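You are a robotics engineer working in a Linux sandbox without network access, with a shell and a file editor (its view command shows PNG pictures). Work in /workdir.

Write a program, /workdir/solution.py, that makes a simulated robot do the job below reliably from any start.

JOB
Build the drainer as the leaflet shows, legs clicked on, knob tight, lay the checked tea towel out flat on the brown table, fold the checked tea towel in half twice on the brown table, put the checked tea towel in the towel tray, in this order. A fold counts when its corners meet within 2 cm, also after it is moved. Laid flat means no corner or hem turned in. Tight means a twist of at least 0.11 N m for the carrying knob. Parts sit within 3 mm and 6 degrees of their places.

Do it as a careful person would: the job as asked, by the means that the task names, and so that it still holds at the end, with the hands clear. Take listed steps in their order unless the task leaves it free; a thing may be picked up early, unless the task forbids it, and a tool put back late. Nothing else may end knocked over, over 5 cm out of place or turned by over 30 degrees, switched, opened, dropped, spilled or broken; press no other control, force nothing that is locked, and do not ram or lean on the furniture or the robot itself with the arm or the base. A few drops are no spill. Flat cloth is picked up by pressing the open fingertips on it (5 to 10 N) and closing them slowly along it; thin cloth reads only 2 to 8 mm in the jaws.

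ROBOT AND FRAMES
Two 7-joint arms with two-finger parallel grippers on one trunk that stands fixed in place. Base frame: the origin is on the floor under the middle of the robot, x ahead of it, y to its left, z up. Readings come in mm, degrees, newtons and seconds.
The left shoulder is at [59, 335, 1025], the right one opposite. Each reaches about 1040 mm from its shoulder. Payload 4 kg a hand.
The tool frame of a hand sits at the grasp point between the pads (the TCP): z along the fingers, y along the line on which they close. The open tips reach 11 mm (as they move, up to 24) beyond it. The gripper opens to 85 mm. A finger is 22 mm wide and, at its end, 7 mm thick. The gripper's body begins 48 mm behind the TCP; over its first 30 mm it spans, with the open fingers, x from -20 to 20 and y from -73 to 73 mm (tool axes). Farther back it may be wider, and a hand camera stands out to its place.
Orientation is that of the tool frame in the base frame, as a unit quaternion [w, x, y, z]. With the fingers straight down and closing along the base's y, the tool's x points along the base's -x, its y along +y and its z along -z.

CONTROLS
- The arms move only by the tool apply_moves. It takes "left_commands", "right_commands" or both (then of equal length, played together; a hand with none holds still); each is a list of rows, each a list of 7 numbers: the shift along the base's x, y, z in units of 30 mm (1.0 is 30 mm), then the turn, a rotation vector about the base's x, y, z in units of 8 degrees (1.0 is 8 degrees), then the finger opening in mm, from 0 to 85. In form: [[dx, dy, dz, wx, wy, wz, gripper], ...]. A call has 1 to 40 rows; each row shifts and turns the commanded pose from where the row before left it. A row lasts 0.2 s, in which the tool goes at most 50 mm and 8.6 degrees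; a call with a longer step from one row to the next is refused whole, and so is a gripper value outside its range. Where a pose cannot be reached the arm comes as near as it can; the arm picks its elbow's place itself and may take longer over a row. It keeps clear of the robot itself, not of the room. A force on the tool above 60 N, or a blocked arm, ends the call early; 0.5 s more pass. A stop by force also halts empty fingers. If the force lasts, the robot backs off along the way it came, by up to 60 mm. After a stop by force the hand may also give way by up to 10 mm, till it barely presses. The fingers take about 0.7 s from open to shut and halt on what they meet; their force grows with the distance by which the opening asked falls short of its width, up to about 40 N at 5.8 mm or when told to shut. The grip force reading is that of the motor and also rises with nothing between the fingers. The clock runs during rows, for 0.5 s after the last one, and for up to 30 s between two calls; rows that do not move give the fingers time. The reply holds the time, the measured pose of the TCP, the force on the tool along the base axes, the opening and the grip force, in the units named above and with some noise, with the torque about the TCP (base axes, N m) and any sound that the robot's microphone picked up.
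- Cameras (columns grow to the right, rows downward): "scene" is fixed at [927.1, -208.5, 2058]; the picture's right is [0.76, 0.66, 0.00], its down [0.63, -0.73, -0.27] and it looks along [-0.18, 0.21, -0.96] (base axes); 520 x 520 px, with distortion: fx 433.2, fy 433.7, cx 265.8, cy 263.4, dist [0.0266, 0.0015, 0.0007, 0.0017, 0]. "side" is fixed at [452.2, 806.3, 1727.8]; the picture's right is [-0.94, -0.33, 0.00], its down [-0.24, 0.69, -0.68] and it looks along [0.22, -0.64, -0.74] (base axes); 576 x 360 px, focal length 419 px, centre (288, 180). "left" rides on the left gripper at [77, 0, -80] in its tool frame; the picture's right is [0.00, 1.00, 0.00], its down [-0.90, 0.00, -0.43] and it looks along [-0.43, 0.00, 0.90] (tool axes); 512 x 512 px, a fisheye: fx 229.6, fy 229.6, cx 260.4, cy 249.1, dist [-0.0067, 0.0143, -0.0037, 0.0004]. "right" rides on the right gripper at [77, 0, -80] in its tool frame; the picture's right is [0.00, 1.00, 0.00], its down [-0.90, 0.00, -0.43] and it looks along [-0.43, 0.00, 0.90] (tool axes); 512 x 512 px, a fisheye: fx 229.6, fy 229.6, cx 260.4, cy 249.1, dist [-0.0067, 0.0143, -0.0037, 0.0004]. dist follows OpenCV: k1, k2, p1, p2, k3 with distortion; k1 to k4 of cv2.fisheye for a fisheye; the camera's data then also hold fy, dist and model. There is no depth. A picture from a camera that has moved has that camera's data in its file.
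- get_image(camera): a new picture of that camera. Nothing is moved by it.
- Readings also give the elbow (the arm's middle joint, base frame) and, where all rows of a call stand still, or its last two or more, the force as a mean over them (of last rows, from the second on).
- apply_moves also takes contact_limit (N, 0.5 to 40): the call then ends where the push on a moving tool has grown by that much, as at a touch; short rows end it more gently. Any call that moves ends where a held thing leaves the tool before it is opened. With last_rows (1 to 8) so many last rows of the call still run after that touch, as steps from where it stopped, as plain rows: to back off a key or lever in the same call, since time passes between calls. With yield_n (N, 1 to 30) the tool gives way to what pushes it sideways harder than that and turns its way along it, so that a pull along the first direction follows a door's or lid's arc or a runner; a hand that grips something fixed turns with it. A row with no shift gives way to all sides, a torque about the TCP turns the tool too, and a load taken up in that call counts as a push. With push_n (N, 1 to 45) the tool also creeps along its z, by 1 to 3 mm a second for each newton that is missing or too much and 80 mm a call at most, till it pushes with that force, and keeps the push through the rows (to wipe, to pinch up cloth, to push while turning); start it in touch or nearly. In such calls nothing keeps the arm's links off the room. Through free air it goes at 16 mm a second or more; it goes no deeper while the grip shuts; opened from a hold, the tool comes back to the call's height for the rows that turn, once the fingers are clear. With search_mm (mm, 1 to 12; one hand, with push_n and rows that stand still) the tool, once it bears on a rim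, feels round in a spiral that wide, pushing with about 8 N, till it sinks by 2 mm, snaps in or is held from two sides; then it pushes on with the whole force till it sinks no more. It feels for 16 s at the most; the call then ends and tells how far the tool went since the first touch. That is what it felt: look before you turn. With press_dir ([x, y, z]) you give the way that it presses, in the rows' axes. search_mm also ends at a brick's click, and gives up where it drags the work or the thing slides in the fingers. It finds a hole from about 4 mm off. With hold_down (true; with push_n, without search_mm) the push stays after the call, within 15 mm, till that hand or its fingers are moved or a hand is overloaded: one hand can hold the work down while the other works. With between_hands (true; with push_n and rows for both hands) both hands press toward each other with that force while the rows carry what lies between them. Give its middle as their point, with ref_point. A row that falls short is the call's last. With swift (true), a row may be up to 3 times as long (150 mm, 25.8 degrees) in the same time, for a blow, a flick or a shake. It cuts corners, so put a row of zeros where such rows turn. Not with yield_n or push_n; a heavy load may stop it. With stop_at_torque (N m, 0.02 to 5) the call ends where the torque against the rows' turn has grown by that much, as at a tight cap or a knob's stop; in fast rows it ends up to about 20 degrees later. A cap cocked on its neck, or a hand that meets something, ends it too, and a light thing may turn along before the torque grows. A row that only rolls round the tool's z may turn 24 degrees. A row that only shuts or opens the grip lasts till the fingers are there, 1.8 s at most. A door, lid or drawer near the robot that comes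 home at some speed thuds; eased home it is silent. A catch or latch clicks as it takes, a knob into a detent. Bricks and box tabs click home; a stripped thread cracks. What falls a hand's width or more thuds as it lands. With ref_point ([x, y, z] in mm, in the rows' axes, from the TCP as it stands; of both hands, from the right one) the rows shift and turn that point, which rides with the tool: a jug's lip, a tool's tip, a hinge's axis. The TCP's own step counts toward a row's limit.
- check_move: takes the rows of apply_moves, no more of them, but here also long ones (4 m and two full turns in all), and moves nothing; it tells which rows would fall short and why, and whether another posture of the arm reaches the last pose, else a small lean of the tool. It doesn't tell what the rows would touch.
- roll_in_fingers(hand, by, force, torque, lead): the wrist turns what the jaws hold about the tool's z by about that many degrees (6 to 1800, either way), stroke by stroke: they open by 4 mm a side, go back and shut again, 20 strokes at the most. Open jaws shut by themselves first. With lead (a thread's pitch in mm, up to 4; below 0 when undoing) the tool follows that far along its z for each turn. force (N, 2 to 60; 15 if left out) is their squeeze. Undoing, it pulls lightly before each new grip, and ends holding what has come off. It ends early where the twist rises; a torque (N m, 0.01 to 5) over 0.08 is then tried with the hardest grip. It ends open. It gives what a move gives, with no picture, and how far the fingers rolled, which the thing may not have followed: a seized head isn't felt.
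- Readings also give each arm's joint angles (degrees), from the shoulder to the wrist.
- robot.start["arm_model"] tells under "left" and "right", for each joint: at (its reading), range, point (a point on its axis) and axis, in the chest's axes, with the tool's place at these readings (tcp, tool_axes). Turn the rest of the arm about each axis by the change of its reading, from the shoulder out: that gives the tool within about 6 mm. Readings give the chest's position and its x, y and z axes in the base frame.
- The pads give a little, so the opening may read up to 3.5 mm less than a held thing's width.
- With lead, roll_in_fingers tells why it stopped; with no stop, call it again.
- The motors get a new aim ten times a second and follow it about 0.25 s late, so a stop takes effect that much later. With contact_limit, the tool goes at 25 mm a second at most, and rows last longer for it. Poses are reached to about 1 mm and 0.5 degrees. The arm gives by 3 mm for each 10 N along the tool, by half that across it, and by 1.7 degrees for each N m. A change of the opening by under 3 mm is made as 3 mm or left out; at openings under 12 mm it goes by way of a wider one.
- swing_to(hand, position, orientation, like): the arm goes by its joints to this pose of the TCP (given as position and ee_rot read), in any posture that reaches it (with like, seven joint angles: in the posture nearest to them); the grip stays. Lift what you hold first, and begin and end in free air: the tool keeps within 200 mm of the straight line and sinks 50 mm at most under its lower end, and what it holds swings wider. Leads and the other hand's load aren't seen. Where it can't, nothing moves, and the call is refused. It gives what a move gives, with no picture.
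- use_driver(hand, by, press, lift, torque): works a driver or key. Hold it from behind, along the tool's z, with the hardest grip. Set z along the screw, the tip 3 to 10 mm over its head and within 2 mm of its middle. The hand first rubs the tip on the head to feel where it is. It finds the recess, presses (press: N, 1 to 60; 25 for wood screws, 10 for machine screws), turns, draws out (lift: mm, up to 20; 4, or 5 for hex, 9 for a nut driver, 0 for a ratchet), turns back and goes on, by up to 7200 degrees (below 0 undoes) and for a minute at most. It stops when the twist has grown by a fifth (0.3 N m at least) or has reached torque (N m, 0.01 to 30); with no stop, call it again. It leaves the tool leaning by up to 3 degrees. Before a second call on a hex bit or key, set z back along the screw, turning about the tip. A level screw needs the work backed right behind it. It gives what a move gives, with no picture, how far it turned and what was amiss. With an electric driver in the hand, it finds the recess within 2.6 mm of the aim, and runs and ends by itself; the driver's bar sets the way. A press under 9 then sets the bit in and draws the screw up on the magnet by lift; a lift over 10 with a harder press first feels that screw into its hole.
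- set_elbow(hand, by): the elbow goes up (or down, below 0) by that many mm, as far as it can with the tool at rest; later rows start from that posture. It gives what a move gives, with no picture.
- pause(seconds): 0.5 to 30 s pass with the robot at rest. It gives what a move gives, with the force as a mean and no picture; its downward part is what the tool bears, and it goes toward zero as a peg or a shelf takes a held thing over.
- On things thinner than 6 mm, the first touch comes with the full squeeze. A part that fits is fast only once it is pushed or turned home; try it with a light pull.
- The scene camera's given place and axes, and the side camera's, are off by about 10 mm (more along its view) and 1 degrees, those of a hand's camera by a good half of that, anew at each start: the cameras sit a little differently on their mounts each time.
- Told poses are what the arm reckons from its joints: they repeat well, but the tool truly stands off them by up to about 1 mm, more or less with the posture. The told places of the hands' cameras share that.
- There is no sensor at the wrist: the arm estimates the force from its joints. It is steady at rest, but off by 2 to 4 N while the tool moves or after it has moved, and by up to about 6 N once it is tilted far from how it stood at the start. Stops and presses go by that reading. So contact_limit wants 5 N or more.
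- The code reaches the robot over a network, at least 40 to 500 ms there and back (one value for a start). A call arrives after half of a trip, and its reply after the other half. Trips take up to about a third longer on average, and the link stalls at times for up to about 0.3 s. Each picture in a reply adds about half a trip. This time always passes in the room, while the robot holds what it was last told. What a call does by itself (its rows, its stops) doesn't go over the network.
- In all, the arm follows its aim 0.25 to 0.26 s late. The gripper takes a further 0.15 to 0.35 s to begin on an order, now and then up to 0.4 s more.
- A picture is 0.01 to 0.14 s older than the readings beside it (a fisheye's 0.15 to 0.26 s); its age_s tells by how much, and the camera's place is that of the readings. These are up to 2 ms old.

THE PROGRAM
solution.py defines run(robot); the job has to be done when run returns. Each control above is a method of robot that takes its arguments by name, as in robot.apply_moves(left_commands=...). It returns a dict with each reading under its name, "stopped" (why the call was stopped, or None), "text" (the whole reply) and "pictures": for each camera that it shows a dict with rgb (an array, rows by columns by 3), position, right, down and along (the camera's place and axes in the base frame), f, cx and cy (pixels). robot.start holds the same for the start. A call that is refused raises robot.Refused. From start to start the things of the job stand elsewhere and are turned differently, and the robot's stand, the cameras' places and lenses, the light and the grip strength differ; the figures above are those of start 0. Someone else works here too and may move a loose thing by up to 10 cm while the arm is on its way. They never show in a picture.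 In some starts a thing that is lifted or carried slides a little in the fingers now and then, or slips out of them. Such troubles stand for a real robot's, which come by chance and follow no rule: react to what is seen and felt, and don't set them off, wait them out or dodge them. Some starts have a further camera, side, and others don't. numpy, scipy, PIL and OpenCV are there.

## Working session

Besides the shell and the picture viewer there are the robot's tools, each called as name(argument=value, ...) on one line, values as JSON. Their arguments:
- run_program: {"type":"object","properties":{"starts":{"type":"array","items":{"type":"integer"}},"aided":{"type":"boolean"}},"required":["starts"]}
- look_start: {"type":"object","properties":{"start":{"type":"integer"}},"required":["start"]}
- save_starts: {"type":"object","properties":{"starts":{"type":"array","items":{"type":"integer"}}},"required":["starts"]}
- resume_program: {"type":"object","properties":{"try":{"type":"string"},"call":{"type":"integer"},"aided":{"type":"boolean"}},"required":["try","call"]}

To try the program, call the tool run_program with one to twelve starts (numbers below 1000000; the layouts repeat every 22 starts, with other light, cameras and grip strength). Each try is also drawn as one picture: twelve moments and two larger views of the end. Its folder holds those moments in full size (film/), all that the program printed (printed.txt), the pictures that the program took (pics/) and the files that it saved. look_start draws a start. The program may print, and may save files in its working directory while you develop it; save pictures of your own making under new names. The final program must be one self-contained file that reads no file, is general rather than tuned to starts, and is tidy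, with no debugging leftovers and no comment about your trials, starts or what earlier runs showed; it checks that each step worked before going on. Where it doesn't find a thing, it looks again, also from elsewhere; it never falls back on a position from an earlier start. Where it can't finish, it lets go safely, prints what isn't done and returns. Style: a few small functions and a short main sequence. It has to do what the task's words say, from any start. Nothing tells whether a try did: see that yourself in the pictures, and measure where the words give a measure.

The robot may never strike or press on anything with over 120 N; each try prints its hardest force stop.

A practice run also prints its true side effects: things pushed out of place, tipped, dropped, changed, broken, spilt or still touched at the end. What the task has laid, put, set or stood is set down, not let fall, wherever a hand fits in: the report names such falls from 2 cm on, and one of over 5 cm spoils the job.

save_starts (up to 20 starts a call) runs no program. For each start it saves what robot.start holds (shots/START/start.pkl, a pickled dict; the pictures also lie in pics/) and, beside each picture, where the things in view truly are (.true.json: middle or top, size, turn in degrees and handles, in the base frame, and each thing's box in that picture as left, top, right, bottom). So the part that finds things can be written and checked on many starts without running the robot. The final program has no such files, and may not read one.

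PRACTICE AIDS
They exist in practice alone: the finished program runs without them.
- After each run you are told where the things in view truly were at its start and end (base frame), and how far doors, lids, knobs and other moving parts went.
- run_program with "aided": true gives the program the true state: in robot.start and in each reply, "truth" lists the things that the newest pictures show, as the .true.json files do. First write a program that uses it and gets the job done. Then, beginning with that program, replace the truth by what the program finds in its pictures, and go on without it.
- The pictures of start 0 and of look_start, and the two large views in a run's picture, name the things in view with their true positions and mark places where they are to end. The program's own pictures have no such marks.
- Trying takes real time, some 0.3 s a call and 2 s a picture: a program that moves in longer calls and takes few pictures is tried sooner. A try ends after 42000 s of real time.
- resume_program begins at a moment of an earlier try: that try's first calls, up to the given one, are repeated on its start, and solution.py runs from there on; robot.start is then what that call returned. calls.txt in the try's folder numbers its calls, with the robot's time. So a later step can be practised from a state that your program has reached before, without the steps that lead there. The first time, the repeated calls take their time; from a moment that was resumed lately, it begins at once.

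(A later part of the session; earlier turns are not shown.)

```bash
cd /workdir; mkdir -p v; cat > tmp_m.py <<'E'
import cv2,numpy as np,json,pickle
for g in range(4):
    ims=[]
    for s in range(g*6,g*6+6):
        if s<22:
            im=cv2.imread(f'shots/{s}/pics/000_scene.png'); cv2.putText(im,str(s),(5,30),0,1,(0,0,255),2)
        else: im=np.zeros((520,520,3),np.uint8)
        ims.append(im)
    cv2.imwrite(f'v/m{g}.png',np.vstack([np.hstack(ims[:3]),np.hstack(ims[3:])]))
for s in range(22):
    t=json.load(open(f'shots/{s}/pics/000_scene.true.json'))
    d=pickle.load(open(f'shots/{s}/start.pkl','rb'))
    print('==',s,list(d['pictures']),d['left_position'],d['right_position'],d['chest position'],d['pictures']['scene']['position'],d['pictures']['scene']['f'])
    for x in t['things']:
        print('   ',x['name'],x.get('centre',x.get('top')),x.get('size'),x.get('yaw'),x.get('tilt'),x.get('lies_open',''))
E
python3 tmp_m.py
```

```text
== 0 ['scene', 'right', 'left', 'side'] [505.2, 201.5, 1043.5] [431.3, -159.4, 1079.9] [-0.0, 0.0, 1024.9] [ 927.1 -208.5 2058. ] 433.2
    drainer base [610.0, 358.0, 754.0] [164.0, 164.0, 28.0] -99.0 0 
    hole plate [809.0, 374.0, 755.0] [160.0, 160.0, 31.0] -88.0 0 
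    cutlery cup [725.0, 188.0, 789.0] [52.0, 52.0, 98.0] -90.0 0 
    cutlery cup [617.0, 175.0, 789.0] [52.0, 52.0, 98.0] -103.0 0 
    cutlery cup [708.0, 84.0, 789.0] [52.0, 52.0, 98.0] -92.0 0 
    cutlery cup [652.0, -84.0, 789.0] [52.0, 52.0, 98.0] -70.0 0 
    marker ring [548.0, -72.0, 744.0] [34.0, 34.0, 9.0] -97.0 0 
    drainer leg [673.0, 219.0, 773.0] [16.0, 16.0, 66.0] -83.0 0 
    drainer leg [605.0, 56.0, 773.0] [16.0, 16.0, 66.0] -85.0 0 
    drainer leg [572.0, 240.0, 773.0] [16.0, 16.0, 66.0] -87.0 0 
    drainer leg [644.0, 44.0, 773.0] [16.0, 16.0, 66.0] -126.0 0 
    carrying knob [608.0, -14.0, 773.0] [28.0, 28.0, 66.0] -75.0 0 
    checked tea towel [820.0, -42.0, 759.0] None None None 0.17
    brown table [810.0, -10.0, 740.0] [1190.0, 620.0] -90.0 None 
    towel tray [695.0, -420.0, 744.0] [234.0, 304.0] -90.0 None 
== 1 ['scene', 'right', 'left', 'side'] [416.7, 194.8, 1085.6] [429.6, -164.4, 1056.1] [0.1, 0.1, 1024.8] [ 343.5 -153.9 2011.4] 480.7
    drainer base [622.0, 393.0, 754.0] [164.0, 164.0, 28.0] -91.0 0 
    hole plate [807.0, 372.0, 755.0] [160.0, 160.0, 31.0] -90.0 0 
    cutlery cup [752.0, 180.0, 789.0] [52.0, 52.0, 98.0] -85.0 0 
    cutlery cup [640.0, 173.0, 789.0] [52.0, 52.0, 98.0] -123.0 0 
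    cutlery cup [665.0, 57.0, 789.0] [52.0, 52.0, 98.0] -62.0 0 
    cutlery cup [656.0, -100.0, 789.0] [52.0, 52.0, 98.0] -93.0 0 
    marker ring [584.0, -109.0, 744.0] [34.0, 34.0, 9.0] -90.0 0 
    drainer leg [557.0, 236.0, 773.0] [16.0, 16.0, 66.0] -95.0 0 
    drainer leg [523.0, 221.0, 773.0] [16.0, 16.0, 66.0] -88.0 0 
    drainer leg [634.0, 268.0, 773.0] [16.0, 16.0, 66.0] -105.0 0 
    drainer leg [660.0, -17.0, 773.0] [16.0, 16.0, 66.0] -55.0 0 
    carrying knob [597.0, 55.0, 773.0] [28.0, 28.0, 66.0] -92.0 0 
    checked tea towel [820.0, -42.0, 759.0] None None None 0.17
    brown table [810.0, -10.0, 740.0] [1190.0, 620.0] -90.0 None 
    towel tray [695.0, -420.0, 744.0] [234.0, 304.0] -90.0 None 
== 2 ['scene', 'right', 'left', 'side'] [457.7, 293.6, 1066.2] [494.6, -225.6, 1060.0] [-0.1, -0.0, 1024.8] [ 760.6  232.5 2072.5] 445.2
    drainer base [617.0, 394.0, 754.0] [164.0, 164.0, 28.0] -93.0 0 
    hole plate [809.0, 345.0, 755.0] [160.0, 160.0, 31.0] -97.0 0 
    cutlery cup [647.0, 204.0, 789.0] [52.0, 52.0, 98.0] -64.0 0 
    cutlery cup [723.0, 116.0, 789.0] [52.0, 52.0, 98.0] -85.0 0 
    cutlery cup [641.0, 85.0, 789.0] [52.0, 52.0, 98.0] -87.0 0 
    cutlery cup [682.0, -132.0, 789.0] [52.0, 52.0, 98.0] -86.0 0 
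    marker ring [535.0, 45.0, 744.0] [34.0, 34.0, 9.0] -74.0 0 
    drainer leg [534.0, 238.0, 773.0] [16.0, 16.0, 66.0] -78.0 0 
    drainer leg [579.0, 164.0, 773.0] [16.0, 16.0, 66.0] -55.0 0 
    drainer leg [536.0, 123.0, 773.0] [16.0, 16.0, 66.0] -66.0 0 
    drainer leg [609.0, -37.0, 773.0] [16.0, 16.0, 66.0] -59.0 0 
    carrying knob [651.0, 14.0, 773.0] [28.0, 28.0, 66.0] -84.0 0 
    checked tea towel [820.0, -42.0, 759.0] None None None 0.17
    brown table [810.0, -10.0, 740.0] [1190.0, 620.0] -90.0 None 
    towel tray [695.0, -420.0, 744.0] [234.0, 304.0] -90.0 None 
    towel tray [695.0, -420.0, 755.0] [240.0, 310.0, 30.0] -90.0 0 
== 3 ['scene', 'right', 'left', 'side'] [420.5, 185.8, 1085.1] [501.5, -209.4, 996.4] [-0.1, 0.1, 1024.8] [ 896.  -172.3 2067.3] 432.1
    drainer base [618.0, 369.0, 754.0] [164.0, 164.0, 28.0] -92.0 0 
    hole plate [809.0, 372.0, 755.0] [160.0, 160.0, 31.0] -88.0 0 
    cutlery cup [679.0, 214.0, 789.0] [52.0, 52.0, 98.0] -74.0 0 
    cutlery cup [707.0, 41.0, 789.0] [52.0, 52.0, 98.0] -75.0 0 
    cutlery cup [699.0, -43.0, 789.0] [52.0, 52.0, 98.0] -92.0 0 
    cutlery cup [705.0, -135.0, 789.0] [52.0, 52.0, 98.0] -71.0 0 
    marker ring [557.0, -126.0, 744.0] [34.0, 34.0, 9.0] -111.0 0 
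    drainer leg [543.0, 226.0, 773.0] [16.0, 16.0, 66.0] -117.0 0 
    drainer leg [592.0, 142.0, 773.0] [16.0, 16.0, 66.0] -73.0 0 
    drainer leg [561.0, 179.0, 773.0] [16.0, 16.0, 66.0] -89.0 0 
    drainer leg [678.0, 121.0, 773.0] [16.0, 16.0, 66.0] -54.0 0 
    carrying knob [559.0, 5.0, 773.0] [28.0, 28.0, 66.0] -57.0 0 
    checked tea towel [820.0, -42.0, 759.0] None None None 0.17
    brown table [810.0, -10.0, 740.0] [1190.0, 620.0] -90.0 None 
    towel tray [695.0, -420.0, 744.0] [234.0, 304.0] -90.0 None 
    towel tray [695.0, -420.0, 755.0] [240.0, 310.0, 30.0] -90.0 0 
== 4 ['scene', 'right', 'left', 'side'] [472.7, 268.2, 1039.6] [511.3, -183.3, 1031.5] [0.2, 0.2, 1024.8] [ 812.7   17.1 2082.9] 450.7
    drainer base [598.0, 336.0, 754.0] [164.0, 164.0, 28.0] -90.0 0 
    hole plate [797.0, 402.0, 755.0] [160.0, 160.0, 31.0] -88.0 0 
    cutlery cup [763.0, 250.0, 789.0] [52.0, 52.0, 98.0] -99.0 0 
    cutlery cup [677.0, 112.0, 789.0] [52.0, 52.0, 98.0] -67.0 0 
    cutlery cup [673.0, 24.0, 789.0] [52.0, 52.0, 98.0] -90.0 0 
    cutlery cup [709.0, -93.0, 789.0] [52.0, 52.0, 98.0] -66.0 0 
    marker ring [581.0, -117.0, 744.0] [34.0, 34.0, 9.0] -93.0 0 
    drainer leg [555.0, 217.0, 773.0] [16.0, 16.0, 66.0] -117.0 0 
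    drainer leg [653.0, 184.0, 773.0] [16.0, 16.0, 66.0] -104.0 0 
    drainer leg [583.0, 142.0, 773.0] [16.0, 16.0, 66.0] -100.0 0 
    drainer leg [571.0, -7.0, 773.0] [16.0, 16.0, 66.0] -70.0 0 
    carrying knob [596.0, 56.0, 773.0] [28.0, 28.0, 66.0] -94.0 0 
    checked tea towel [820.0, -42.0, 759.0] None None None 0.17
    brown table [810.0, -10.0, 740.0] [1190.0, 620.0] -90.0 None 
    towel tray [695.0, -420.0, 744.0] [234.0, 304.0] -90.0 None 
    towel tray [695.0, -420.0, 755.0] [240.0, 310.0, 30.0] -90.0 0 
== 5 ['scene', 'right', 'left', 'side'] [503.3, 306.1, 990.3] [514.3, -175.9, 987.7] [0.0, 0.2, 1024.9] [ 358.9  -74.2 2016.7] 456.9
    drainer base [610.0, 387.0, 754.0] [164.0, 164.0, 28.0] -101.0 0 
    hole plate [807.0, 385.0, 755.0] [160.0, 160.0, 31.0] -93.0 0 
    cutlery cup [712.0, 79.0, 789.0] [52.0, 52.0, 98.0] -99.0 0 
    cutlery cup [621.0, 170.0, 789.0] [52.0, 52.0, 98.0] -109.0 0 
    cutlery cup [616.0, 25.0, 789.0] [52.0, 52.0, 98.0] -99.0 0 
    cutlery cup [714.0, -106.0, 789.0] [52.0, 52.0, 98.0] -122.0 0 
    marker ring [601.0, -87.0, 744.0] [34.0, 34.0, 9.0] -73.0 0 
    drainer leg [677.0, 246.0, 773.0] [16.0, 16.0, 66.0] -55.0 0 
    drainer leg [545.0, 202.0, 773.0] [16.0, 16.0, 66.0] -123.0 0 
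    drainer leg [544.0, 149.0, 773.0] [16.0, 16.0, 66.0] -107.0 0 
    drainer leg [524.0, 70.0, 773.0] [16.0, 16.0, 66.0] -101.0 0 
    carrying knob [541.0, 10.0, 773.0] [28.0, 28.0, 66.0] -81.0 0 
    checked tea towel [820.0, -42.0, 759.0] None None None 0.17
    brown table [810.0, -10.0, 740.0] [1190.0, 620.0] -90.0 None 
    towel tray [695.0, -420.0, 744.0] [234.0, 304.0] -90.0 None 
    towel tray [695.0, -420.0, 755.0] [240.0, 310.0, 30.0] -90.0 0 
== 6 ['scene', 'right', 'left', 'side'] [478.0, 257.9, 1068.1] [510.5, -187.1, 1011.1] [-0.1, 0.0, 1024.8] [ 772.3  255.2 2044.8] 423.5
    drainer base [621.0, 420.0, 754.0] [164.0, 164.0, 28.0] -91.0 0 
    hole plate [811.0, 383.0, 755.0] [160.0, 160.0, 31.0] -96.0 0 
    cutlery cup [623.0, 234.0, 789.0] [52.0, 52.0, 98.0] -100.0 0 
    cutlery cup [720.0, 96.0, 789.0] [52.0, 52.0, 98.0] -86.0 0 
    cutlery cup [659.0, 21.0, 789.0] [52.0, 52.0, 98.0] -87.0 0 
    cutlery cup [656.0, -65.0, 789.0] [52.0, 52.0, 98.0] -70.0 0 
    marker ring [648.0, -171.0, 744.0] [34.0, 34.0, 9.0] -124.0 0 
    drainer leg [552.0, 275.0, 773.0] [16.0, 16.0, 66.0] -107.0 0 
    drainer leg [624.0, 291.0, 773.0] [16.0, 16.0, 66.0] -117.0 0 
    drainer leg [557.0, 232.0, 773.0] [16.0, 16.0, 66.0] -80.0 0 
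    drainer leg [616.0, 141.0, 773.0] [16.0, 16.0, 66.0] -104.0 0 
    carrying knob [623.0, 81.0, 773.0] [28.0, 28.0, 66.0] -96.0 0 
    checked tea towel [820.0, -42.0, 759.0] None None None 0.17
    brown table [810.0, -10.0, 740.0] [1190.0, 620.0] -90.0 None 
    towel tray [695.0, -420.0, 744.0] [234.0, 304.0] -90.0 None 
    towel tray [695.0, -420.0, 755.0] [240.0, 310.0, 30.0] -90.0 0 
== 7 ['scene', 'right', 'left', 'side'] [472.2, 270.0, 1005.6] [519.2, -161.9, 1037.2] [-0.1, 0.2, 1024.8] [ 276.6  -70.7 2017.9] 474.7
    drainer base [601.0, 355.0, 754.0] [164.0, 164.0, 28.0] -89.0 0 
    hole plate [801.0, 321.0, 755.0] [160.0, 160.0, 31.0] -87.0 0 
    cutlery cup [661.0, 215.0, 789.0] [52.0, 52.0, 98.0] -95.0 0 
    cutlery cup [704.0, 38.0, 789.0] [52.0, 52.0, 98.0] -89.0 0 
    cutlery cup [656.0, 128.0, 789.0] [52.0, 52.0, 98.0] -78.0 0 
    cutlery cup [662.0, -56.0, 789.0] [52.0, 52.0, 98.0] -80.0 0 
    marker ring [535.0, -43.0, 744.0] [34.0, 34.0, 9.0] -92.0 0 
    drainer leg [590.0, 191.0, 773.0] [16.0, 16.0, 66.0] -100.0 0 
    drainer leg [590.0, 105.0, 773.0] [16.0, 16.0, 66.0] -59.0 0 
    drainer leg [551.0, 20.0, 773.0] [16.0, 16.0, 66.0] -74.0 0 
    drainer leg [588.0, 155.0, 773.0] [16.0, 16.0, 66.0] -86.0 0 
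    carrying knob [613.0, 21.0, 773.0] [28.0, 28.0, 66.0] -110.0 0 
    checked tea towel [820.0, -42.0, 759.0] None None None 0.17
    brown table [810.0, -10.0, 740.0] [1190.0, 620.0] -90.0 None 
    towel tray [695.0, -420.0, 744.0] [234.0, 304.0] -90.0 None 
    towel tray [695.0, -420.0, 755.0] [240.0, 310.0, 30.0] -90.0 0 
== 8 ['scene', 'right', 'left', 'side'] [481.0, 253.7, 1079.3] [510.2, -187.7, 1012.3] [0.1, -0.0, 1024.8] [ 794.8   55.7 2087.3] 534.1
    drainer base [610.0, 360.0, 754.0] [164.0, 164.0, 28.0] -93.0 0 
    hole plate [810.0, 319.0, 755.0] [160.0, 160.0, 31.0] -82.0 0 
    cutlery cup [724.0, 118.0, 789.0] [52.0, 52.0, 98.0] -62.0 0 
    cutlery cup [631.0, 127.0, 789.0] [52.0, 52.0, 98.0] -85.0 0 
    cutlery cup [685.0, 30.0, 789.0] [52.0, 52.0, 98.0] -119.0 0 
    cutlery cup [674.0, -100.0, 789.0] [52.0, 52.0, 98.0] -75.0 0 
    marker ring [561.0, 87.0, 744.0] [34.0, 34.0, 9.0] -68.0 0 
    drainer leg [664.0, 200.0, 773.0] [16.0, 16.0, 66.0] -87.0 0 
    drainer leg [562.0, 227.0, 773.0] [16.0, 16.0, 66.0] -102.0 0 
    drainer leg [556.0, 186.0, 773.0] [16.0, 16.0, 66.0] -104.0 0 
    drainer leg [634.0, -36.0, 773.0] [16.0, 16.0, 66.0] -60.0 0 
    carrying knob [599.0, 25.0, 773.0] [28.0, 28.0, 66.0] -60.0 0 
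    checked tea towel [820.0, -42.0, 759.0] None None None 0.17
    brown table [810.0, -10.0, 740.0] [1190.0, 620.0] -90.0 None 
    towel tray [695.0, -420.0, 744.0] [234.0, 304.0] -90.0 None 
    towel tray [695.0, -420.0, 755.0] [240.0, 310.0, 30.0] -90.0 0 
== 9 ['scene', 'right', 'left', 'side'] [417.9, 192.6, 1085.1] [519.8, -158.5, 1002.0] [0.0, -0.1, 1024.9] [ 376.8   44.9 2025.3] 430.2
    drainer base [615.0, 342.0, 754.0] [164.0, 164.0, 28.0] -94.0 0 
    hole plate [803.0, 315.0, 755.0] [160.0, 160.0, 31.0] -93.0 0 
    cutlery cup [671.0, 199.0, 789.0] [52.0, 52.0, 98.0] -94.0 0 
    cutlery cup [619.0, 129.0, 789.0] [52.0, 52.0, 98.0] -91.0 0 
    cutlery cup [728.0, 84.0, 789.0] [52.0, 52.0, 98.0] -95.0 0 
    cutlery cup [663.0, -60.0, 789.0] [52.0, 52.0, 98.0] -91.0 0 
    marker ring [596.0, 12.0, 744.0] [34.0, 34.0, 9.0] -82.0 0 
    drainer leg [596.0, 200.0, 773.0] [16.0, 16.0, 66.0] -102.0 0 
    drainer leg [544.0, 212.0, 773.0] [16.0, 16.0, 66.0] -85.0 0 
    drainer leg [531.0, 24.0, 773.0] [16.0, 16.0, 66.0] -101.0 0 
    drainer leg [543.0, 60.0, 773.0] [16.0, 16.0, 66.0] -72.0 0 
    carrying knob [655.0, 35.0, 773.0] [28.0, 28.0, 66.0] -98.0 0 
    checked tea towel [820.0, -42.0, 759.0] None None None 0.17
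    brown table [810.0, -10.0, 740.0] [1190.0, 620.0] -90.0 None 
    towel tray [695.0, -420.0, 744.0] [234.0, 304.0] -90.0 None 
    towel tray [695.0, -420.0, 755.0] [240.0, 310.0, 30.0] -90.0 0 
== 10 ['scene', 'right', 'left', 'side'] [488.3, 239.2, 1072.7] [501.1, -208.8, 1026.6] [-0.0, -0.1, 1024.6] [ 326.  -161.2 1995.9] 480.2
    drainer base [613.0, 371.0, 754.0] [164.0, 164.0, 28.0] -85.0 0 
    hole plate [823.0, 326.0, 755.0] [160.0, 160.0, 31.0] -82.0 0 
    cutlery cup [636.0, 225.0, 789.0] [52.0, 52.0, 98.0] -68.0 0 
    cutlery cup [722.0, 146.0, 789.0] [52.0, 52.0, 98.0] -64.0 0 
    cutlery cup [703.0, -31.0, 789.0] [52.0, 52.0, 98.0] -88.0 0 
    cutlery cup [693.0, 50.0, 789.0] [52.0, 52.0, 98.0] -116.0 0 
    marker ring [602.0, -139.0, 744.0] [34.0, 34.0, 9.0] -71.0 0 
    drainer leg [535.0, 222.0, 773.0] [16.0, 16.0, 66.0] -96.0 0 
    drainer leg [659.0, 122.0, 773.0] [16.0, 16.0, 66.0] -119.0 0 
    drainer leg [572.0, 253.0, 773.0] [16.0, 16.0, 66.0] -85.0 0 
    drainer leg [580.0, 90.0, 773.0] [16.0, 16.0, 66.0] -78.0 0 
    carrying knob [613.0, -30.0, 773.0] [28.0, 28.0, 66.0] -82.0 0 
    checked tea towel [820.0, -42.0, 759.0] None None None 0.17
    brown table [810.0, -10.0, 740.0] [1190.0, 620.0] -90.0 None 
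    towel tray [695.0, -420.0, 744.0] [234.0, 304.0] -90.0 None 
    towel tray [695.0, -420.0, 755.0] [240.0, 310.0, 30.0] -90.0 0 
== 11 ['scene', 'right', 'left', 'side'] [483.3, 249.1, 1080.0] [505.3, -201.5, 978.4] [-0.1, -0.2, 1024.8] [ 335.2 -122.3 2022.5] 486.2
    drainer base [612.0, 368.0, 754.0] [164.0, 164.0, 28.0] -81.0 0 
    hole plate [818.0, 341.0, 755.0] [160.0, 160.0, 31.0] -84.0 0 
    cutlery cup [720.0, 170.0, 789.0] [52.0, 52.0, 98.0] -75.0 0 
    cutlery cup [627.0, 128.0, 789.0] [52.0, 52.0, 98.0] -72.0 0 
    cutlery cup [728.0, 85.0, 789.0] [52.0, 52.0, 98.0] -84.0 0 
    cutlery cup [653.0, -91.0, 789.0] [52.0, 52.0, 98.0] -52.0 0 
    marker ring [562.0, -62.0, 744.0] [34.0, 34.0, 9.0] -89.0 0 
    drainer leg [618.0, 228.0, 773.0] [16.0, 16.0, 66.0] -72.0 0 
    drainer leg [536.0, 220.0, 773.0] [16.0, 16.0, 66.0] -54.0 0 
    drainer leg [592.0, 187.0, 773.0] [16.0, 16.0, 66.0] -107.0 0 
    drainer leg [526.0, 143.0, 773.0] [16.0, 16.0, 66.0] -92.0 0 
    carrying knob [558.0, 27.0, 773.0] [28.0, 28.0, 66.0] -78.0 0 
    checked tea towel [820.0, -42.0, 759.0] None None None 0.17
    brown table [810.0, -10.0, 740.0] [1190.0, 620.0] -90.0 None 
    towel tray [695.0, -420.0, 744.0] [234.0, 304.0] -90.0 None 
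    towel tray [695.0, -420.0, 755.0] [240.0, 310.0, 30.0] -90.0 0 
== 12 ['scene', 'right', 'left', 'side'] [471.9, 269.2, 1047.1] [491.3, -232.2, 1021.9] [0.1, 0.2, 1025.0] [ 389.9   41.2 2018.8] 472.0
    drainer base [621.0, 352.0, 754.0] [164.0, 164.0, 28.0] -89.0 0 
    hole plate [807.0, 352.0, 755.0] [160.0, 160.0, 31.0] -84.0 0 
    cutlery cup [720.0, 103.0, 789.0] [52.0, 52.0, 98.0] -55.0 0 
    cutlery cup [658.0, 212.0, 789.0] [52.0, 52.0, 98.0] -84.0 0 
    cutlery cup [717.0, -66.0, 789.0] [52.0, 52.0, 98.0] -104.0 0 
    cutlery cup [625.0, 50.0, 789.0] [52.0, 52.0, 98.0] -80.0 0 
    marker ring [630.0, -129.0, 744.0] [34.0, 34.0, 9.0] -56.0 0 
    drainer leg [592.0, 149.0, 773.0] [16.0, 16.0, 66.0] -93.0 0 
    drainer leg [532.0, 180.0, 773.0] [16.0, 16.0, 66.0] -97.0 0 
    drainer leg [685.0, 6.0, 773.0] [16.0, 16.0, 66.0] -93.0 0 
    drainer leg [570.0, 63.0, 773.0] [16.0, 16.0, 66.0] -104.0 0 
    carrying knob [552.0, 20.0, 773.0] [28.0, 28.0, 66.0] -97.0 0 
    checked tea towel [820.0, -42.0, 759.0] None None None 0.17
    brown table [810.0, -10.0, 740.0] [1190.0, 620.0] -90.0 None 
    towel tray [695.0, -420.0, 744.0] [234.0, 304.0] -90.0 None 
    towel tray [695.0, -420.0, 755.0] [240.0, 310.0, 30.0] -90.0 0 
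== 13 ['scene', 'right', 'left', 'side'] [495.6, 223.3, 1060.7] [494.3, -228.6, 1031.3] [-0.1, -0.1, 1024.7] [ 366.  -127.4 2003.2] 476.6
    drainer base [627.0, 373.0, 754.0] [164.0, 164.0, 28.0] -88.0 0 
    hole plate [812.0, 411.0, 755.0] [160.0, 160.0, 31.0] -88.0 0 
    cutlery cup [665.0, 212.0, 789.0] [52.0, 52.0, 98.0] -103.0 0 
    cutlery cup [706.0, 61.0, 789.0] [52.0, 52.0, 98.0] -90.0 0 
    cutlery cup [641.0, 129.0, 789.0] [52.0, 52.0, 98.0] -89.0 0 
    cutlery cup [641.0, -75.0, 789.0] [52.0, 52.0, 98.0] -112.0 0 
    marker ring [627.0, -177.0, 744.0] [34.0, 34.0, 9.0] -88.0 0 
    drainer leg [589.0, 203.0, 773.0] [16.0, 16.0, 66.0] -67.0 0 
    drainer leg [535.0, 244.0, 773.0] [16.0, 16.0, 66.0] -79.0 0 
    drainer leg [602.0, 256.0, 773.0] [16.0, 16.0, 66.0] -75.0 0 
    drainer leg [681.0, -2.0, 773.0] [16.0, 16.0, 66.0] -75.0 0 
    carrying knob [561.0, 27.0, 773.0] [28.0, 28.0, 66.0] -101.0 0 
    checked tea towel [820.0, -42.0, 759.0] None None None 0.17
    brown table [810.0, -10.0, 740.0] [1190.0, 620.0] -90.0 None 
    towel tray [695.0, -420.0, 744.0] [234.0, 304.0] -90.0 None 
    towel tray [695.0, -420.0, 755.0] [240.0, 310.0, 30.0] -90.0 0 
== 14 ['scene', 'right', 'left', 'side'] [474.3, 265.4, 1078.4] [518.2, -163.5, 1030.5] [0.0, 0.1, 1024.5] [ 351.8 -109.1 2007.4] 473.7
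    drainer base [608.0, 363.0, 754.0] [164.0, 164.0, 28.0] -80.0 0 
    hole plate [816.0, 372.0, 755.0] [160.0, 160.0, 31.0] -90.0 0 
    cutlery cup [722.0, 223.0, 789.0] [52.0, 52.0, 98.0] -89.0 0 
    cutlery cup [707.0, 136.0, 789.0] [52.0, 52.0, 98.0] -73.0 0 
    cutlery cup [687.0, 25.0, 789.0] [52.0, 52.0, 98.0] -70.0 0 
    cutlery cup [683.0, -106.0, 789.0] [52.0, 52.0, 98.0] -94.0 0 
    marker ring [617.0, -59.0, 744.0] [34.0, 34.0, 9.0] -113.0 0 
    drainer leg [594.0, 210.0, 773.0] [16.0, 16.0, 66.0] -68.0 0 
    drainer leg [540.0, 233.0, 773.0] [16.0, 16.0, 66.0] -60.0 0 
    drainer leg [655.0, 239.0, 773.0] [16.0, 16.0, 66.0] -88.0 0 
    drainer leg [579.0, 43.0, 773.0] [16.0, 16.0, 66.0] -126.0 0 
    carrying knob [612.0, 95.0, 773.0] [28.0, 28.0, 66.0] -74.0 0 
    checked tea towel [820.0, -42.0, 759.0] None None None 0.17
    brown table [810.0, -10.0, 740.0] [1190.0, 620.0] -90.0 None 
    towel tray [695.0, -420.0, 744.0] [234.0, 304.0] -90.0 None 
    towel tray [695.0, -420.0, 755.0] [240.0, 310.0, 30.0] -90.0 0 
== 15 ['scene', 'right', 'left', 'side'] [495.1, 224.2, 1065.9] [438.1, -139.2, 1066.8] [-0.1, -0.0, 1024.8] [ 515.7 -202.3 2057.1] 384.1
    drainer base [622.0, 400.0, 754.0] [164.0, 164.0, 28.0] -83.0 0 
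    hole plate [812.0, 355.0, 755.0] [160.0, 160.0, 31.0] -89.0 0 
    cutlery cup [753.0, 220.0, 789.0] [52.0, 52.0, 98.0] -86.0 0 
    cutlery cup [673.0, 115.0, 789.0] [52.0, 52.0, 98.0] -123.0 0 
    cutlery cup [675.0, 31.0, 789.0] [52.0, 52.0, 98.0] -109.0 0 
    cutlery cup [716.0, -141.0, 789.0] [52.0, 52.0, 98.0] -71.0 0 
    marker ring [565.0, -116.0, 744.0] [34.0, 34.0, 9.0] -69.0 0 
    drainer leg [662.0, 246.0, 773.0] [16.0, 16.0, 66.0] -60.0 0 
    drainer leg [607.0, 260.0, 773.0] [16.0, 16.0, 66.0] -106.0 0 
    drainer leg [605.0, 80.0, 773.0] [16.0, 16.0, 66.0] -72.0 0 
    drainer leg [615.0, -20.0, 773.0] [16.0, 16.0, 66.0] -66.0 0 
    carrying knob [634.0, -72.0, 773.0] [28.0, 28.0, 66.0] -110.0 0 
    checked tea towel [820.0, -42.0, 759.0] None None None 0.17
    brown table [810.0, -10.0, 740.0] [1190.0, 620.0] -90.0 None 
    towel tray [695.0, -420.0, 744.0] [234.0, 304.0] -90.0 None 
== 16 ['scene', 'right', 'left', 'side'] [422.4, 182.8, 1079.7] [509.0, -191.0, 1036.0] [-0.0, -0.2, 1024.8] [  98.3  -47.5 2315.1] 589.6
    drainer base [618.0, 418.0, 754.0] [164.0, 164.0, 28.0] -100.0 0 
    hole plate [812.0, 379.0, 755.0] [160.0, 160.0, 31.0] -93.0 0 
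    cutlery cup [708.0, 165.0, 789.0] [52.0, 52.0, 98.0] -66.0 0 
    cutlery cup [624.0, 180.0, 789.0] [52.0, 52.0, 98.0] -95.0 0 
    cutlery cup [624.0, 37.0, 789.0] [52.0, 52.0, 98.0] -106.0 0 
    cutlery cup [652.0, -111.0, 789.0] [52.0, 52.0, 98.0] -68.0 0 
    marker ring [553.0, -57.0, 744.0] [34.0, 34.0, 9.0] -89.0 0 
    drainer leg [594.0, 123.0, 773.0] [16.0, 16.0, 66.0] -83.0 0 
    drainer leg [590.0, 245.0, 773.0] [16.0, 16.0, 66.0] -76.0 0 
    drainer leg [523.0, 144.0, 773.0] [16.0, 16.0, 66.0] -80.0 0 
    drainer leg [532.0, 74.0, 773.0] [16.0, 16.0, 66.0] -98.0 0 
    carrying knob [558.0, 16.0, 773.0] [28.0, 28.0, 66.0] -76.0 0 
    checked tea towel [820.0, -42.0, 759.0] None None None 0.17
    brown table [810.0, -10.0, 740.0] [1190.0, 620.0] -90.0 None 
    towel tray [695.0, -420.0, 744.0] [234.0, 304.0] -90.0 None 
    towel tray [695.0, -420.0, 755.0] [240.0, 310.0, 30.0] -90.0 0 
== 17 ['scene', 'right', 'left', 'side'] [503.1, 205.0, 1020.6] [505.8, -198.3, 1033.2] [0.0, 0.2, 1024.7] [ 643.2  -57.7 2088. ] 462.1
    drainer base [616.0, 348.0, 754.0] [164.0, 164.0, 28.0] -99.0 0 
    hole plate [813.0, 370.0, 755.0] [160.0, 160.0, 31.0] -88.0 0 
    cutlery cup [681.0, 200.0, 789.0] [52.0, 52.0, 98.0] -96.0 0 
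    cutlery cup [615.0, 127.0, 789.0] [52.0, 52.0, 98.0] -84.0 0 
    cutlery cup [682.0, 32.0, 789.0] [52.0, 52.0, 98.0] -79.0 0 
    cutlery cup [714.0, -74.0, 789.0] [52.0, 52.0, 98.0] -123.0 0 
    marker ring [563.0, 63.0, 744.0] [34.0, 34.0, 9.0] -90.0 0 
    drainer leg [597.0, 193.0, 773.0] [16.0, 16.0, 66.0] -89.0 0 
    drainer leg [560.0, 169.0, 773.0] [16.0, 16.0, 66.0] -78.0 0 
    drainer leg [546.0, 133.0, 773.0] [16.0, 16.0, 66.0] -98.0 0 
    drainer leg [682.0, 94.0, 773.0] [16.0, 16.0, 66.0] -118.0 0 
    carrying knob [566.0, 7.0, 773.0] [28.0, 28.0, 66.0] -108.0 0 
    checked tea towel [820.0, -42.0, 759.0] None None None 0.17
    brown table [810.0, -10.0, 740.0] [1190.0, 620.0] -90.0 None 
    towel tray [695.0, -420.0, 744.0] [234.0, 304.0] -90.0 None 
    towel tray [695.0, -420.0, 755.0] [240.0, 310.0, 30.0] -90.0 0 
== 18 ['scene', 'right', 'left', 'side'] [499.6, 301.7, 1061.7] [514.9, -175.2, 1008.9] [-0.1, 0.1, 1024.9] [ 678.8 -134.5 2069.4] 432.6
    drainer base [614.0, 362.0, 754.0] [164.0, 164.0, 28.0] -96.0 0 
    hole plate [810.0, 387.0, 755.0] [160.0, 160.0, 31.0] -88.0 0 
    cutlery cup [711.0, 114.0, 789.0] [52.0, 52.0, 98.0] -94.0 0 
    cutlery cup [609.0, 108.0, 789.0] [52.0, 52.0, 98.0] -87.0 0 
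    cutlery cup [622.0, 37.0, 789.0] [52.0, 52.0, 98.0] -87.0 0 
    cutlery cup [714.0, -56.0, 789.0] [52.0, 52.0, 98.0] -65.0 0 
    marker ring [623.0, -82.0, 744.0] [34.0, 34.0, 9.0] -111.0 0 
    drainer leg [615.0, 206.0, 773.0] [16.0, 16.0, 66.0] -115.0 0 
    drainer leg [533.0, 189.0, 773.0] [16.0, 16.0, 66.0] -129.0 0 
    drainer leg [613.0, 167.0, 773.0] [16.0, 16.0, 66.0] -99.0 0 
    drainer leg [684.0, 54.0, 773.0] [16.0, 16.0, 66.0] -73.0 0 
    carrying knob [553.0, 23.0, 773.0] [28.0, 28.0, 66.0] -90.0 0 
    checked tea towel [820.0, -42.0, 759.0] None None None 0.17
    brown table [810.0, -10.0, 740.0] [1190.0, 620.0] -90.0 None 
    towel tray [695.0, -420.0, 744.0] [234.0, 304.0] -90.0 None 
    towel tray [695.0, -420.0, 755.0] [240.0, 310.0, 30.0] -90.0 0 
== 19 ['scene', 'right', 'left', 'side'] [501.8, 208.0, 1023.7] [497.6, -219.6, 1036.1] [0.1, -0.0, 1024.8] [ 640.7  -21.1 2078.8] 460.3
    drainer base [614.0, 406.0, 754.0] [164.0, 164.0, 28.0] -84.0 0 
    hole plate [817.0, 376.0, 755.0] [160.0, 160.0, 31.0] -84.0 0 
    cutlery cup [711.0, 206.0, 789.0] [52.0, 52.0, 98.0] -69.0 0 
    cutlery cup [636.0, 123.0, 789.0] [52.0, 52.0, 98.0] -75.0 0 
    cutlery cup [713.0, 98.0, 789.0] [52.0, 52.0, 98.0] -90.0 0 
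    cutlery cup [653.0, -121.0, 789.0] [52.0, 52.0, 98.0] -111.0 0 
    marker ring [596.0, -49.0, 744.0] [34.0, 34.0, 9.0] -72.0 0 
    drainer leg [593.0, 234.0, 773.0] [16.0, 16.0, 66.0] -121.0 0 
    drainer leg [530.0, 199.0, 773.0] [16.0, 16.0, 66.0] -105.0 0 
    drainer leg [565.0, 168.0, 773.0] [16.0, 16.0, 66.0] -104.0 0 
    drainer leg [681.0, -3.0, 773.0] [16.0, 16.0, 66.0] -67.0 0 
    carrying knob [599.0, 10.0, 773.0] [28.0, 28.0, 66.0] -84.0 0 
    checked tea towel [820.0, -42.0, 759.0] None None None 0.17
    brown table [810.0, -10.0, 740.0] [1190.0, 620.0] -90.0 None 
    towel tray [695.0, -420.0, 744.0] [234.0, 304.0] -90.0 None 
    towel tray [695.0, -420.0, 755.0] [240.0, 310.0, 30.0] -90.0 0 
== 20 ['scene', 'right', 'left', 'side'] [501.1, 211.6, 1009.2] [493.6, -227.0, 1002.5] [0.1, -0.1, 1025.0] [ 679.3 -143.4 2068.2] 433.1
    drainer base [614.0, 421.0, 754.0] [164.0, 164.0, 28.0] -99.0 0 
    hole plate [818.0, 348.0, 755.0] [160.0, 160.0, 31.0] -89.0 0 
    cutlery cup [723.0, 211.0, 789.0] [52.0, 52.0, 98.0] -71.0 0 
    cutlery cup [662.0, 120.0, 789.0] [52.0, 52.0, 98.0] -81.0 0 
    cutlery cup [706.0, -39.0, 789.0] [52.0, 52.0, 98.0] -99.0 0 
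    cutlery cup [678.0, 44.0, 789.0] [52.0, 52.0, 98.0] -92.0 0 
    marker ring [633.0, -123.0, 744.0] [34.0, 34.0, 9.0] -87.0 0 
    drainer leg [632.0, 192.0, 773.0] [16.0, 16.0, 66.0] -120.0 0 
    drainer leg [627.0, 274.0, 773.0] [16.0, 16.0, 66.0] -62.0 0 
    drainer leg [589.0, 228.0, 773.0] [16.0, 16.0, 66.0] -81.0 0 
    drainer leg [602.0, 147.0, 773.0] [16.0, 16.0, 66.0] -100.0 0 
    carrying knob [615.0, -35.0, 773.0] [28.0, 28.0, 66.0] -97.0 0 
    checked tea towel [820.0, -42.0, 759.0] None None None 0.17
    brown table [810.0, -10.0, 740.0] [1190.0, 620.0] -90.0 None 
    towel tray [695.0, -420.0, 744.0] [234.0, 304.0] -90.0 None 
    towel tray [695.0, -420.0, 755.0] [240.0, 310.0, 30.0] -90.0 0 
== 21 ['scene', 'right', 'left', 'side'] [489.4, 235.8, 988.7] [502.1, -209.2, 1042.8] [0.1, -0.3, 1024.9] [ 919.7 -270.  2040.6] 449.5
    drainer base [614.0, 411.0, 754.0] [164.0, 164.0, 28.0] -75.0 0 
    hole plate [811.0, 269.0, 755.0] [160.0, 160.0, 31.0] -91.0 0 
    cutlery cup [655.0, 260.0, 789.0] [52.0, 52.0, 98.0] -101.0 0 
    cutlery cup [705.0, 33.0, 789.0] [52.0, 52.0, 98.0] -97.0 0 
    cutlery cup [671.0, 124.0, 789.0] [52.0, 52.0, 98.0] -90.0 0 
    cutlery cup [620.0, 52.0, 789.0] [52.0, 52.0, 98.0] -99.0 0 
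    marker ring [580.0, -81.0, 744.0] [34.0, 34.0, 9.0] -88.0 0 
    drainer leg [566.0, 243.0, 773.0] [16.0, 16.0, 66.0] -120.0 0 
    drainer leg [549.0, 164.0, 773.0] [16.0, 16.0, 66.0] -54.0 0 
    drainer leg [546.0, 15.0, 773.0] [16.0, 16.0, 66.0] -93.0 0 
    drainer leg [668.0, -34.0, 773.0] [16.0, 16.0, 66.0] -96.0 0 
    carrying knob [639.0, -95.0, 773.0] [28.0, 28.0, 66.0] -59.0 0 
    checked tea towel [820.0, -42.0, 759.0] None None None 0.17
    brown table [810.0, -10.0, 740.0] [1190.0, 620.0] -90.0 None 
    towel tray [695.0, -420.0, 744.0] [234.0, 304.0] -90.0 None 
    towel tray [695.0, -420.0, 755.0] [240.0, 310.0, 30.0] -90.0 0 
```

View /workdir/v/m0.png

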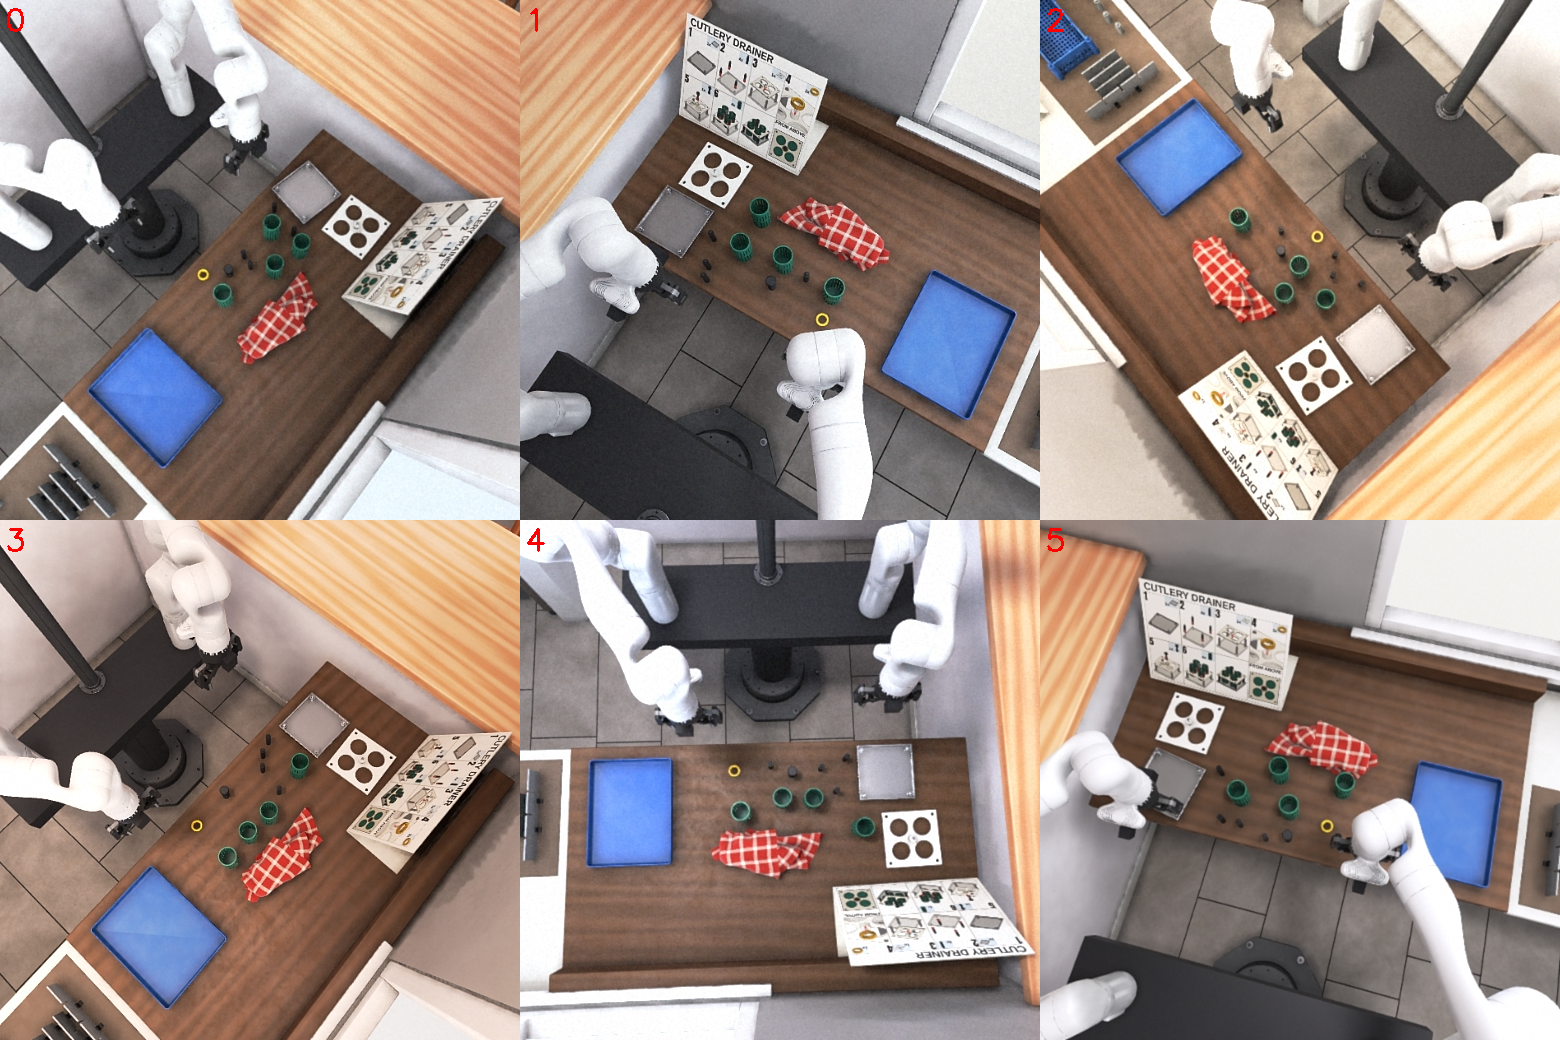

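```bash
cd /workdir; mkdir -p dev; cat > dev/base0.py <<'E'
import numpy as np, cv2, pickle
from scipy.spatial.transform import Rotation as Rot

def quat_to_rot(q): return Rot.from_quat([q[1],q[2],q[3],q[0]])
DOWN = Rot.from_quat([0,1,0,0])
def tool(yaw=0.0, pitch=0.0):
    return Rot.from_euler('z',yaw,degrees=True)*Rot.from_euler('y',-pitch,degrees=True)*DOWN
class Arms:
    def __init__(s, robot):
        s.r=robot; s.last=robot.start
        s.grip={h:min(85,max(0,robot.start[h+'_width'])) for h in('left','right')}
        s.n=0
    def pose(s,h): return np.array(s.last[h+'_position'],float), quat_to_rot(s.last[h+'_ee_rot'])
    def rows(s,h,p,R,grip=None,step=40,turn=8,n=None):
        p0,R0=s.pose(h)
        d=np.array(p,float)-p0; w=(R*R0.inv()).as_rotvec(degrees=True) if R is not None else np.zeros(3)
        n=n or max(1,int(np.ceil(max(np.linalg.norm(d)/step,np.linalg.norm(w)/turn))))
        if grip is not None: s.grip[h]=grip
        return [[*(d/n/30),*(w/n/8),s.grip[h]]]*n
    def go(s,h,p,R=None,grip=None,step=40,turn=8,**k):
        rows=s.rows(h,p,R,grip,step,turn)
        s.last=s.r.apply_moves(**{h+'_commands':[list(map(float,r)) for r in rows]},**k)
        return s.last
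    def snap(s,cam,name):
        r=s.r.get_image(camera=cam)
        pic=r['pictures'][cam]
        pickle.dump(pic,open(name+'.pkl','wb'))
        cv2.imwrite(name+'.png',pic['rgb'][...,::-1])
        return pic
E
cat dev/base0.py > solution.py; cat >> solution.py <<'E'
def run(robot):
    A=Arms(robot)
    r=A.go('left',[620,330,1050],tool(0,0)); print(r['text']); print(r.keys(), r['pictures'].keys())
    A.snap('left','a0')
    r=A.go('left',[800,350,1050],tool(0,25)); print(r['text'])
    A.snap('left','a1')
    r=A.go('left',[850,270,1000],tool(0,25)); print(r['text'])
    A.snap('left','a2')
    r=A.go('left',[850,430,1000],tool(0,25)); print(r['text'])
    A.snap('left','a3')
    r=A.go('left',[830,374,880],tool(0,0)); print(r['text'])
    A.snap('left','a4')
    r=A.go('left',[620,358,880],tool(0,0)); print(r['text'])
    A.snap('left','a5')
    r=A.go('left',[580,240,880],tool(0,0)); print(r['text'])
    A.snap('left','a6')
    r=A.go('left',[590,20,880],tool(0,0)); print(r['text'])
    A.snap('left','a7')
    r=robot.get_image(camera='scene'); print(r['text'], r.keys())
E
```

```text
(no output)
```

run_program(starts=[0], aided=true)

```text
start 0: the program ran to its end; ended at 16 s after 17 calls; force stops 0; side effects: none; picture: runs/003_start0/film.png
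truly, at the start (base frame, mm): drainer base middle [610.0, 358.0, 754.0], turned -99.0 degrees; hole plate middle [809.0, 374.0, 755.0], turned -88.0 degrees; cutlery cup middle [725.0, 188.0, 789.0], turned -90.0 degrees; cutlery cup middle [617.0, 175.0, 789.0], turned -103.0 degrees; cutlery cup middle [708.0, 84.0, 789.0], turned -92.0 degrees; cutlery cup middle [652.0, -84.0, 789.0], turned -70.0 degrees; marker ring middle [548.0, -72.0, 744.0], turned -97.0 degrees; drainer leg middle [673.0, 219.0, 773.0], turned -83.0 degrees; drainer leg middle [605.0, 56.0, 773.0], turned -85.0 degrees; drainer leg middle [572.0, 240.0, 773.0], turned -87.0 degrees; drainer leg middle [644.0, 44.0, 773.0], turned -126.0 degrees; carrying knob middle [608.0, -14.0, 773.0], turned -75.0 degrees; checked tea towel middle [820.0, -42.0, 759.0], its own corners [[788.0, -34.0, 741.0], [814.0, -189.0, 741.0], [760.0, 1.0, 767.0], [782.0, 147.0, 746.0]], 17% lying open; brown table top [810.0, -10.0, 740.0], turned -90.0 degrees; towel tray top [695.0, -420.0, 744.0], turned -90.0 degrees
truly, at the end (base frame, mm): drainer base middle [610.0, 358.0, 754.0], turned -99.0 degrees; hole plate middle [809.0, 374.0, 755.0], turned -88.0 degrees; cutlery cup middle [725.0, 188.0, 789.0], turned -90.0 degrees; cutlery cup middle [617.0, 175.0, 789.0], turned -103.0 degrees; cutlery cup middle [708.0, 84.0, 789.0], turned -92.0 degrees; cutlery cup middle [652.0, -84.0, 789.0], turned -70.0 degrees; marker ring middle [548.0, -72.0, 744.0], turned -97.0 degrees; drainer leg middle [673.0, 219.0, 773.0], turned -83.0 degrees; drainer leg middle [605.0, 56.0, 773.0], turned -85.0 degrees; drainer leg middle [572.0, 240.0, 773.0], turned -87.0 degrees; drainer leg middle [644.0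, 44.0, 773.0], turned -126.0 degrees; carrying knob middle [608.0, -14.0, 773.0], turned -75.0 degrees; checked tea towel middle [820.0, -42.0, 759.0], its own corners [[788.0, -34.0, 741.0], [814.0, -189.0, 741.0], [760.0, 1.0, 767.0], [782.0, 147.0, 746.0]], 17% lying open; brown table top [810.0, -10.0, 740.0], turned -90.0 degrees; towel tray top [695.0, -420.0, 744.0], turned -90.0 degrees
ow a turn about the tool's z of: [0.0, -350.0]
chest position: [-0.0, 0.0, 1024.9]
chest axes: [[1.0, 0.0, 0.0], [0.0, 1.0, 0.0], [0.0, 0.0, 1.0]]
time: 12.5
left_position: [620.7, 357.9, 880.0]
left_ee_rot: [0.003, -0.002, 1.0, 0.0]
left_contact_force: [-0.2, -0.4, 0.2]
left_ft_torque: [0.17, 0.01, -0.02]
left_width: 85.2
left_finger_force: 0.0
left_joint angles: [-33.8, 76.2, -96.3, 74.2, 78.5, 99.4, 137.6]
left_elbow: [391.9, 567.0, 1130.9]
right_position: [431.3, -159.4, 1079.9]
right_ee_rot: [0.0, -0.001, 1.0, 0.0]
right_contact_force: [-0.8, 1.4, 0.3]
right_ft_torque: [-0.31, -0.15, 0.09]
right_width: 85.2
right_finger_force: 0.1
right_joint angles: [-7.4, 18.4, -44.6, 83.7, 12.9, 83.1, 142.8]
right_elbow: [187.1, -354.0, 1424.9]
left joints allow a turn about the tool's z of: [30.0, -360.0]
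chest position: [-0.0, 0.0, 1024.9]
chest axes: [[1.0, 0.0, 0.0], [0.0, 1.0, 0.0], [0.0, 0.0, 1.0]]
time: 14.0
left_position: [579.1, 239.0, 879.6]
left_ee_rot: [-0.003, 0.0, 1.0, 0.003]
left_contact_force: [0.3, 0.0, 0.4]
left_ft_torque: [-0.04, 0.06, 0.03]
left_width: 85.2
left_finger_force: 0.0
left_joint angles: [-24.0, 74.8, -95.7, 81.6, 75.5, 98.1, 120.7]
left_elbow: [423.9, 506.0, 1140.9]
right_position: [431.2, -159.4, 1079.9]
right_ee_rot: [0.001, -0.001, 1.0, 0.0]
right_contact_force: [-0.5, 0.7, 0.5]
right_ft_torque: [-0.23, -0.09, 0.11]
right_width: 85.2
right_finger_force: 0.1
right_joint angles: [-7.4, 18.4, -44.6, 83.7, 12.9, 83.1, 142.8]
right_elbow: [187.1, -354.0, 1424.9]
left joints allow a turn about the tool's z of: [50.0, -360.0]
chest position: [-0.0, 0.0, 1024.9]
chest axes: [[1.0, 0.0, 0.0], [0.0, 1.0, 0.0], [0.0, 0.0, 1.0]]
time: 15.8
left_position: [590.3, 20.5, 879.4]
left_ee_rot: [-0.004, 0.0, 1.0, -0.001]
left_contact_force: [0.2, 0.4, -0.4]
left_ft_torque: [0.03, 0.17, -0.01]
left_width: 85.2
left_finger_force: 0.1
left_joint angles: [5.4, 75.1, -90.5, 58.8, 77.0, 98.2, 114.8]
left_elbow: [464.0, 303.1, 1139.1]
right_position: [431.2, -159.3, 1080.0]
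right_ee_rot: [0.001, -0.001, 1.0, -0.001]
right_contact_force: [-0.9, 0.4, 0.2]
right_ft_torque: [-0.2, -0.19, 0.1]
right_width: 85.2
right_finger_force: 0.1
right_joint angles: [-7.3, 18.4, -44.6, 83.7, 13.0, 83.1, 142.8]
right_elbow: [185.9, -353.9, 1425.9]
left joints allow a turn about the tool's z of: [60.0, -300.0]
chest position: [-0.0, 0.0, 1024.9]
chest axes: [[1.0, 0.0, 0.0], [0.0, 1.0, 0.0], [0.0, 0.0, 1.0]]
taken dict_keys(['stopped', 'text', 'taken', 'truth', 'pictures'])
```

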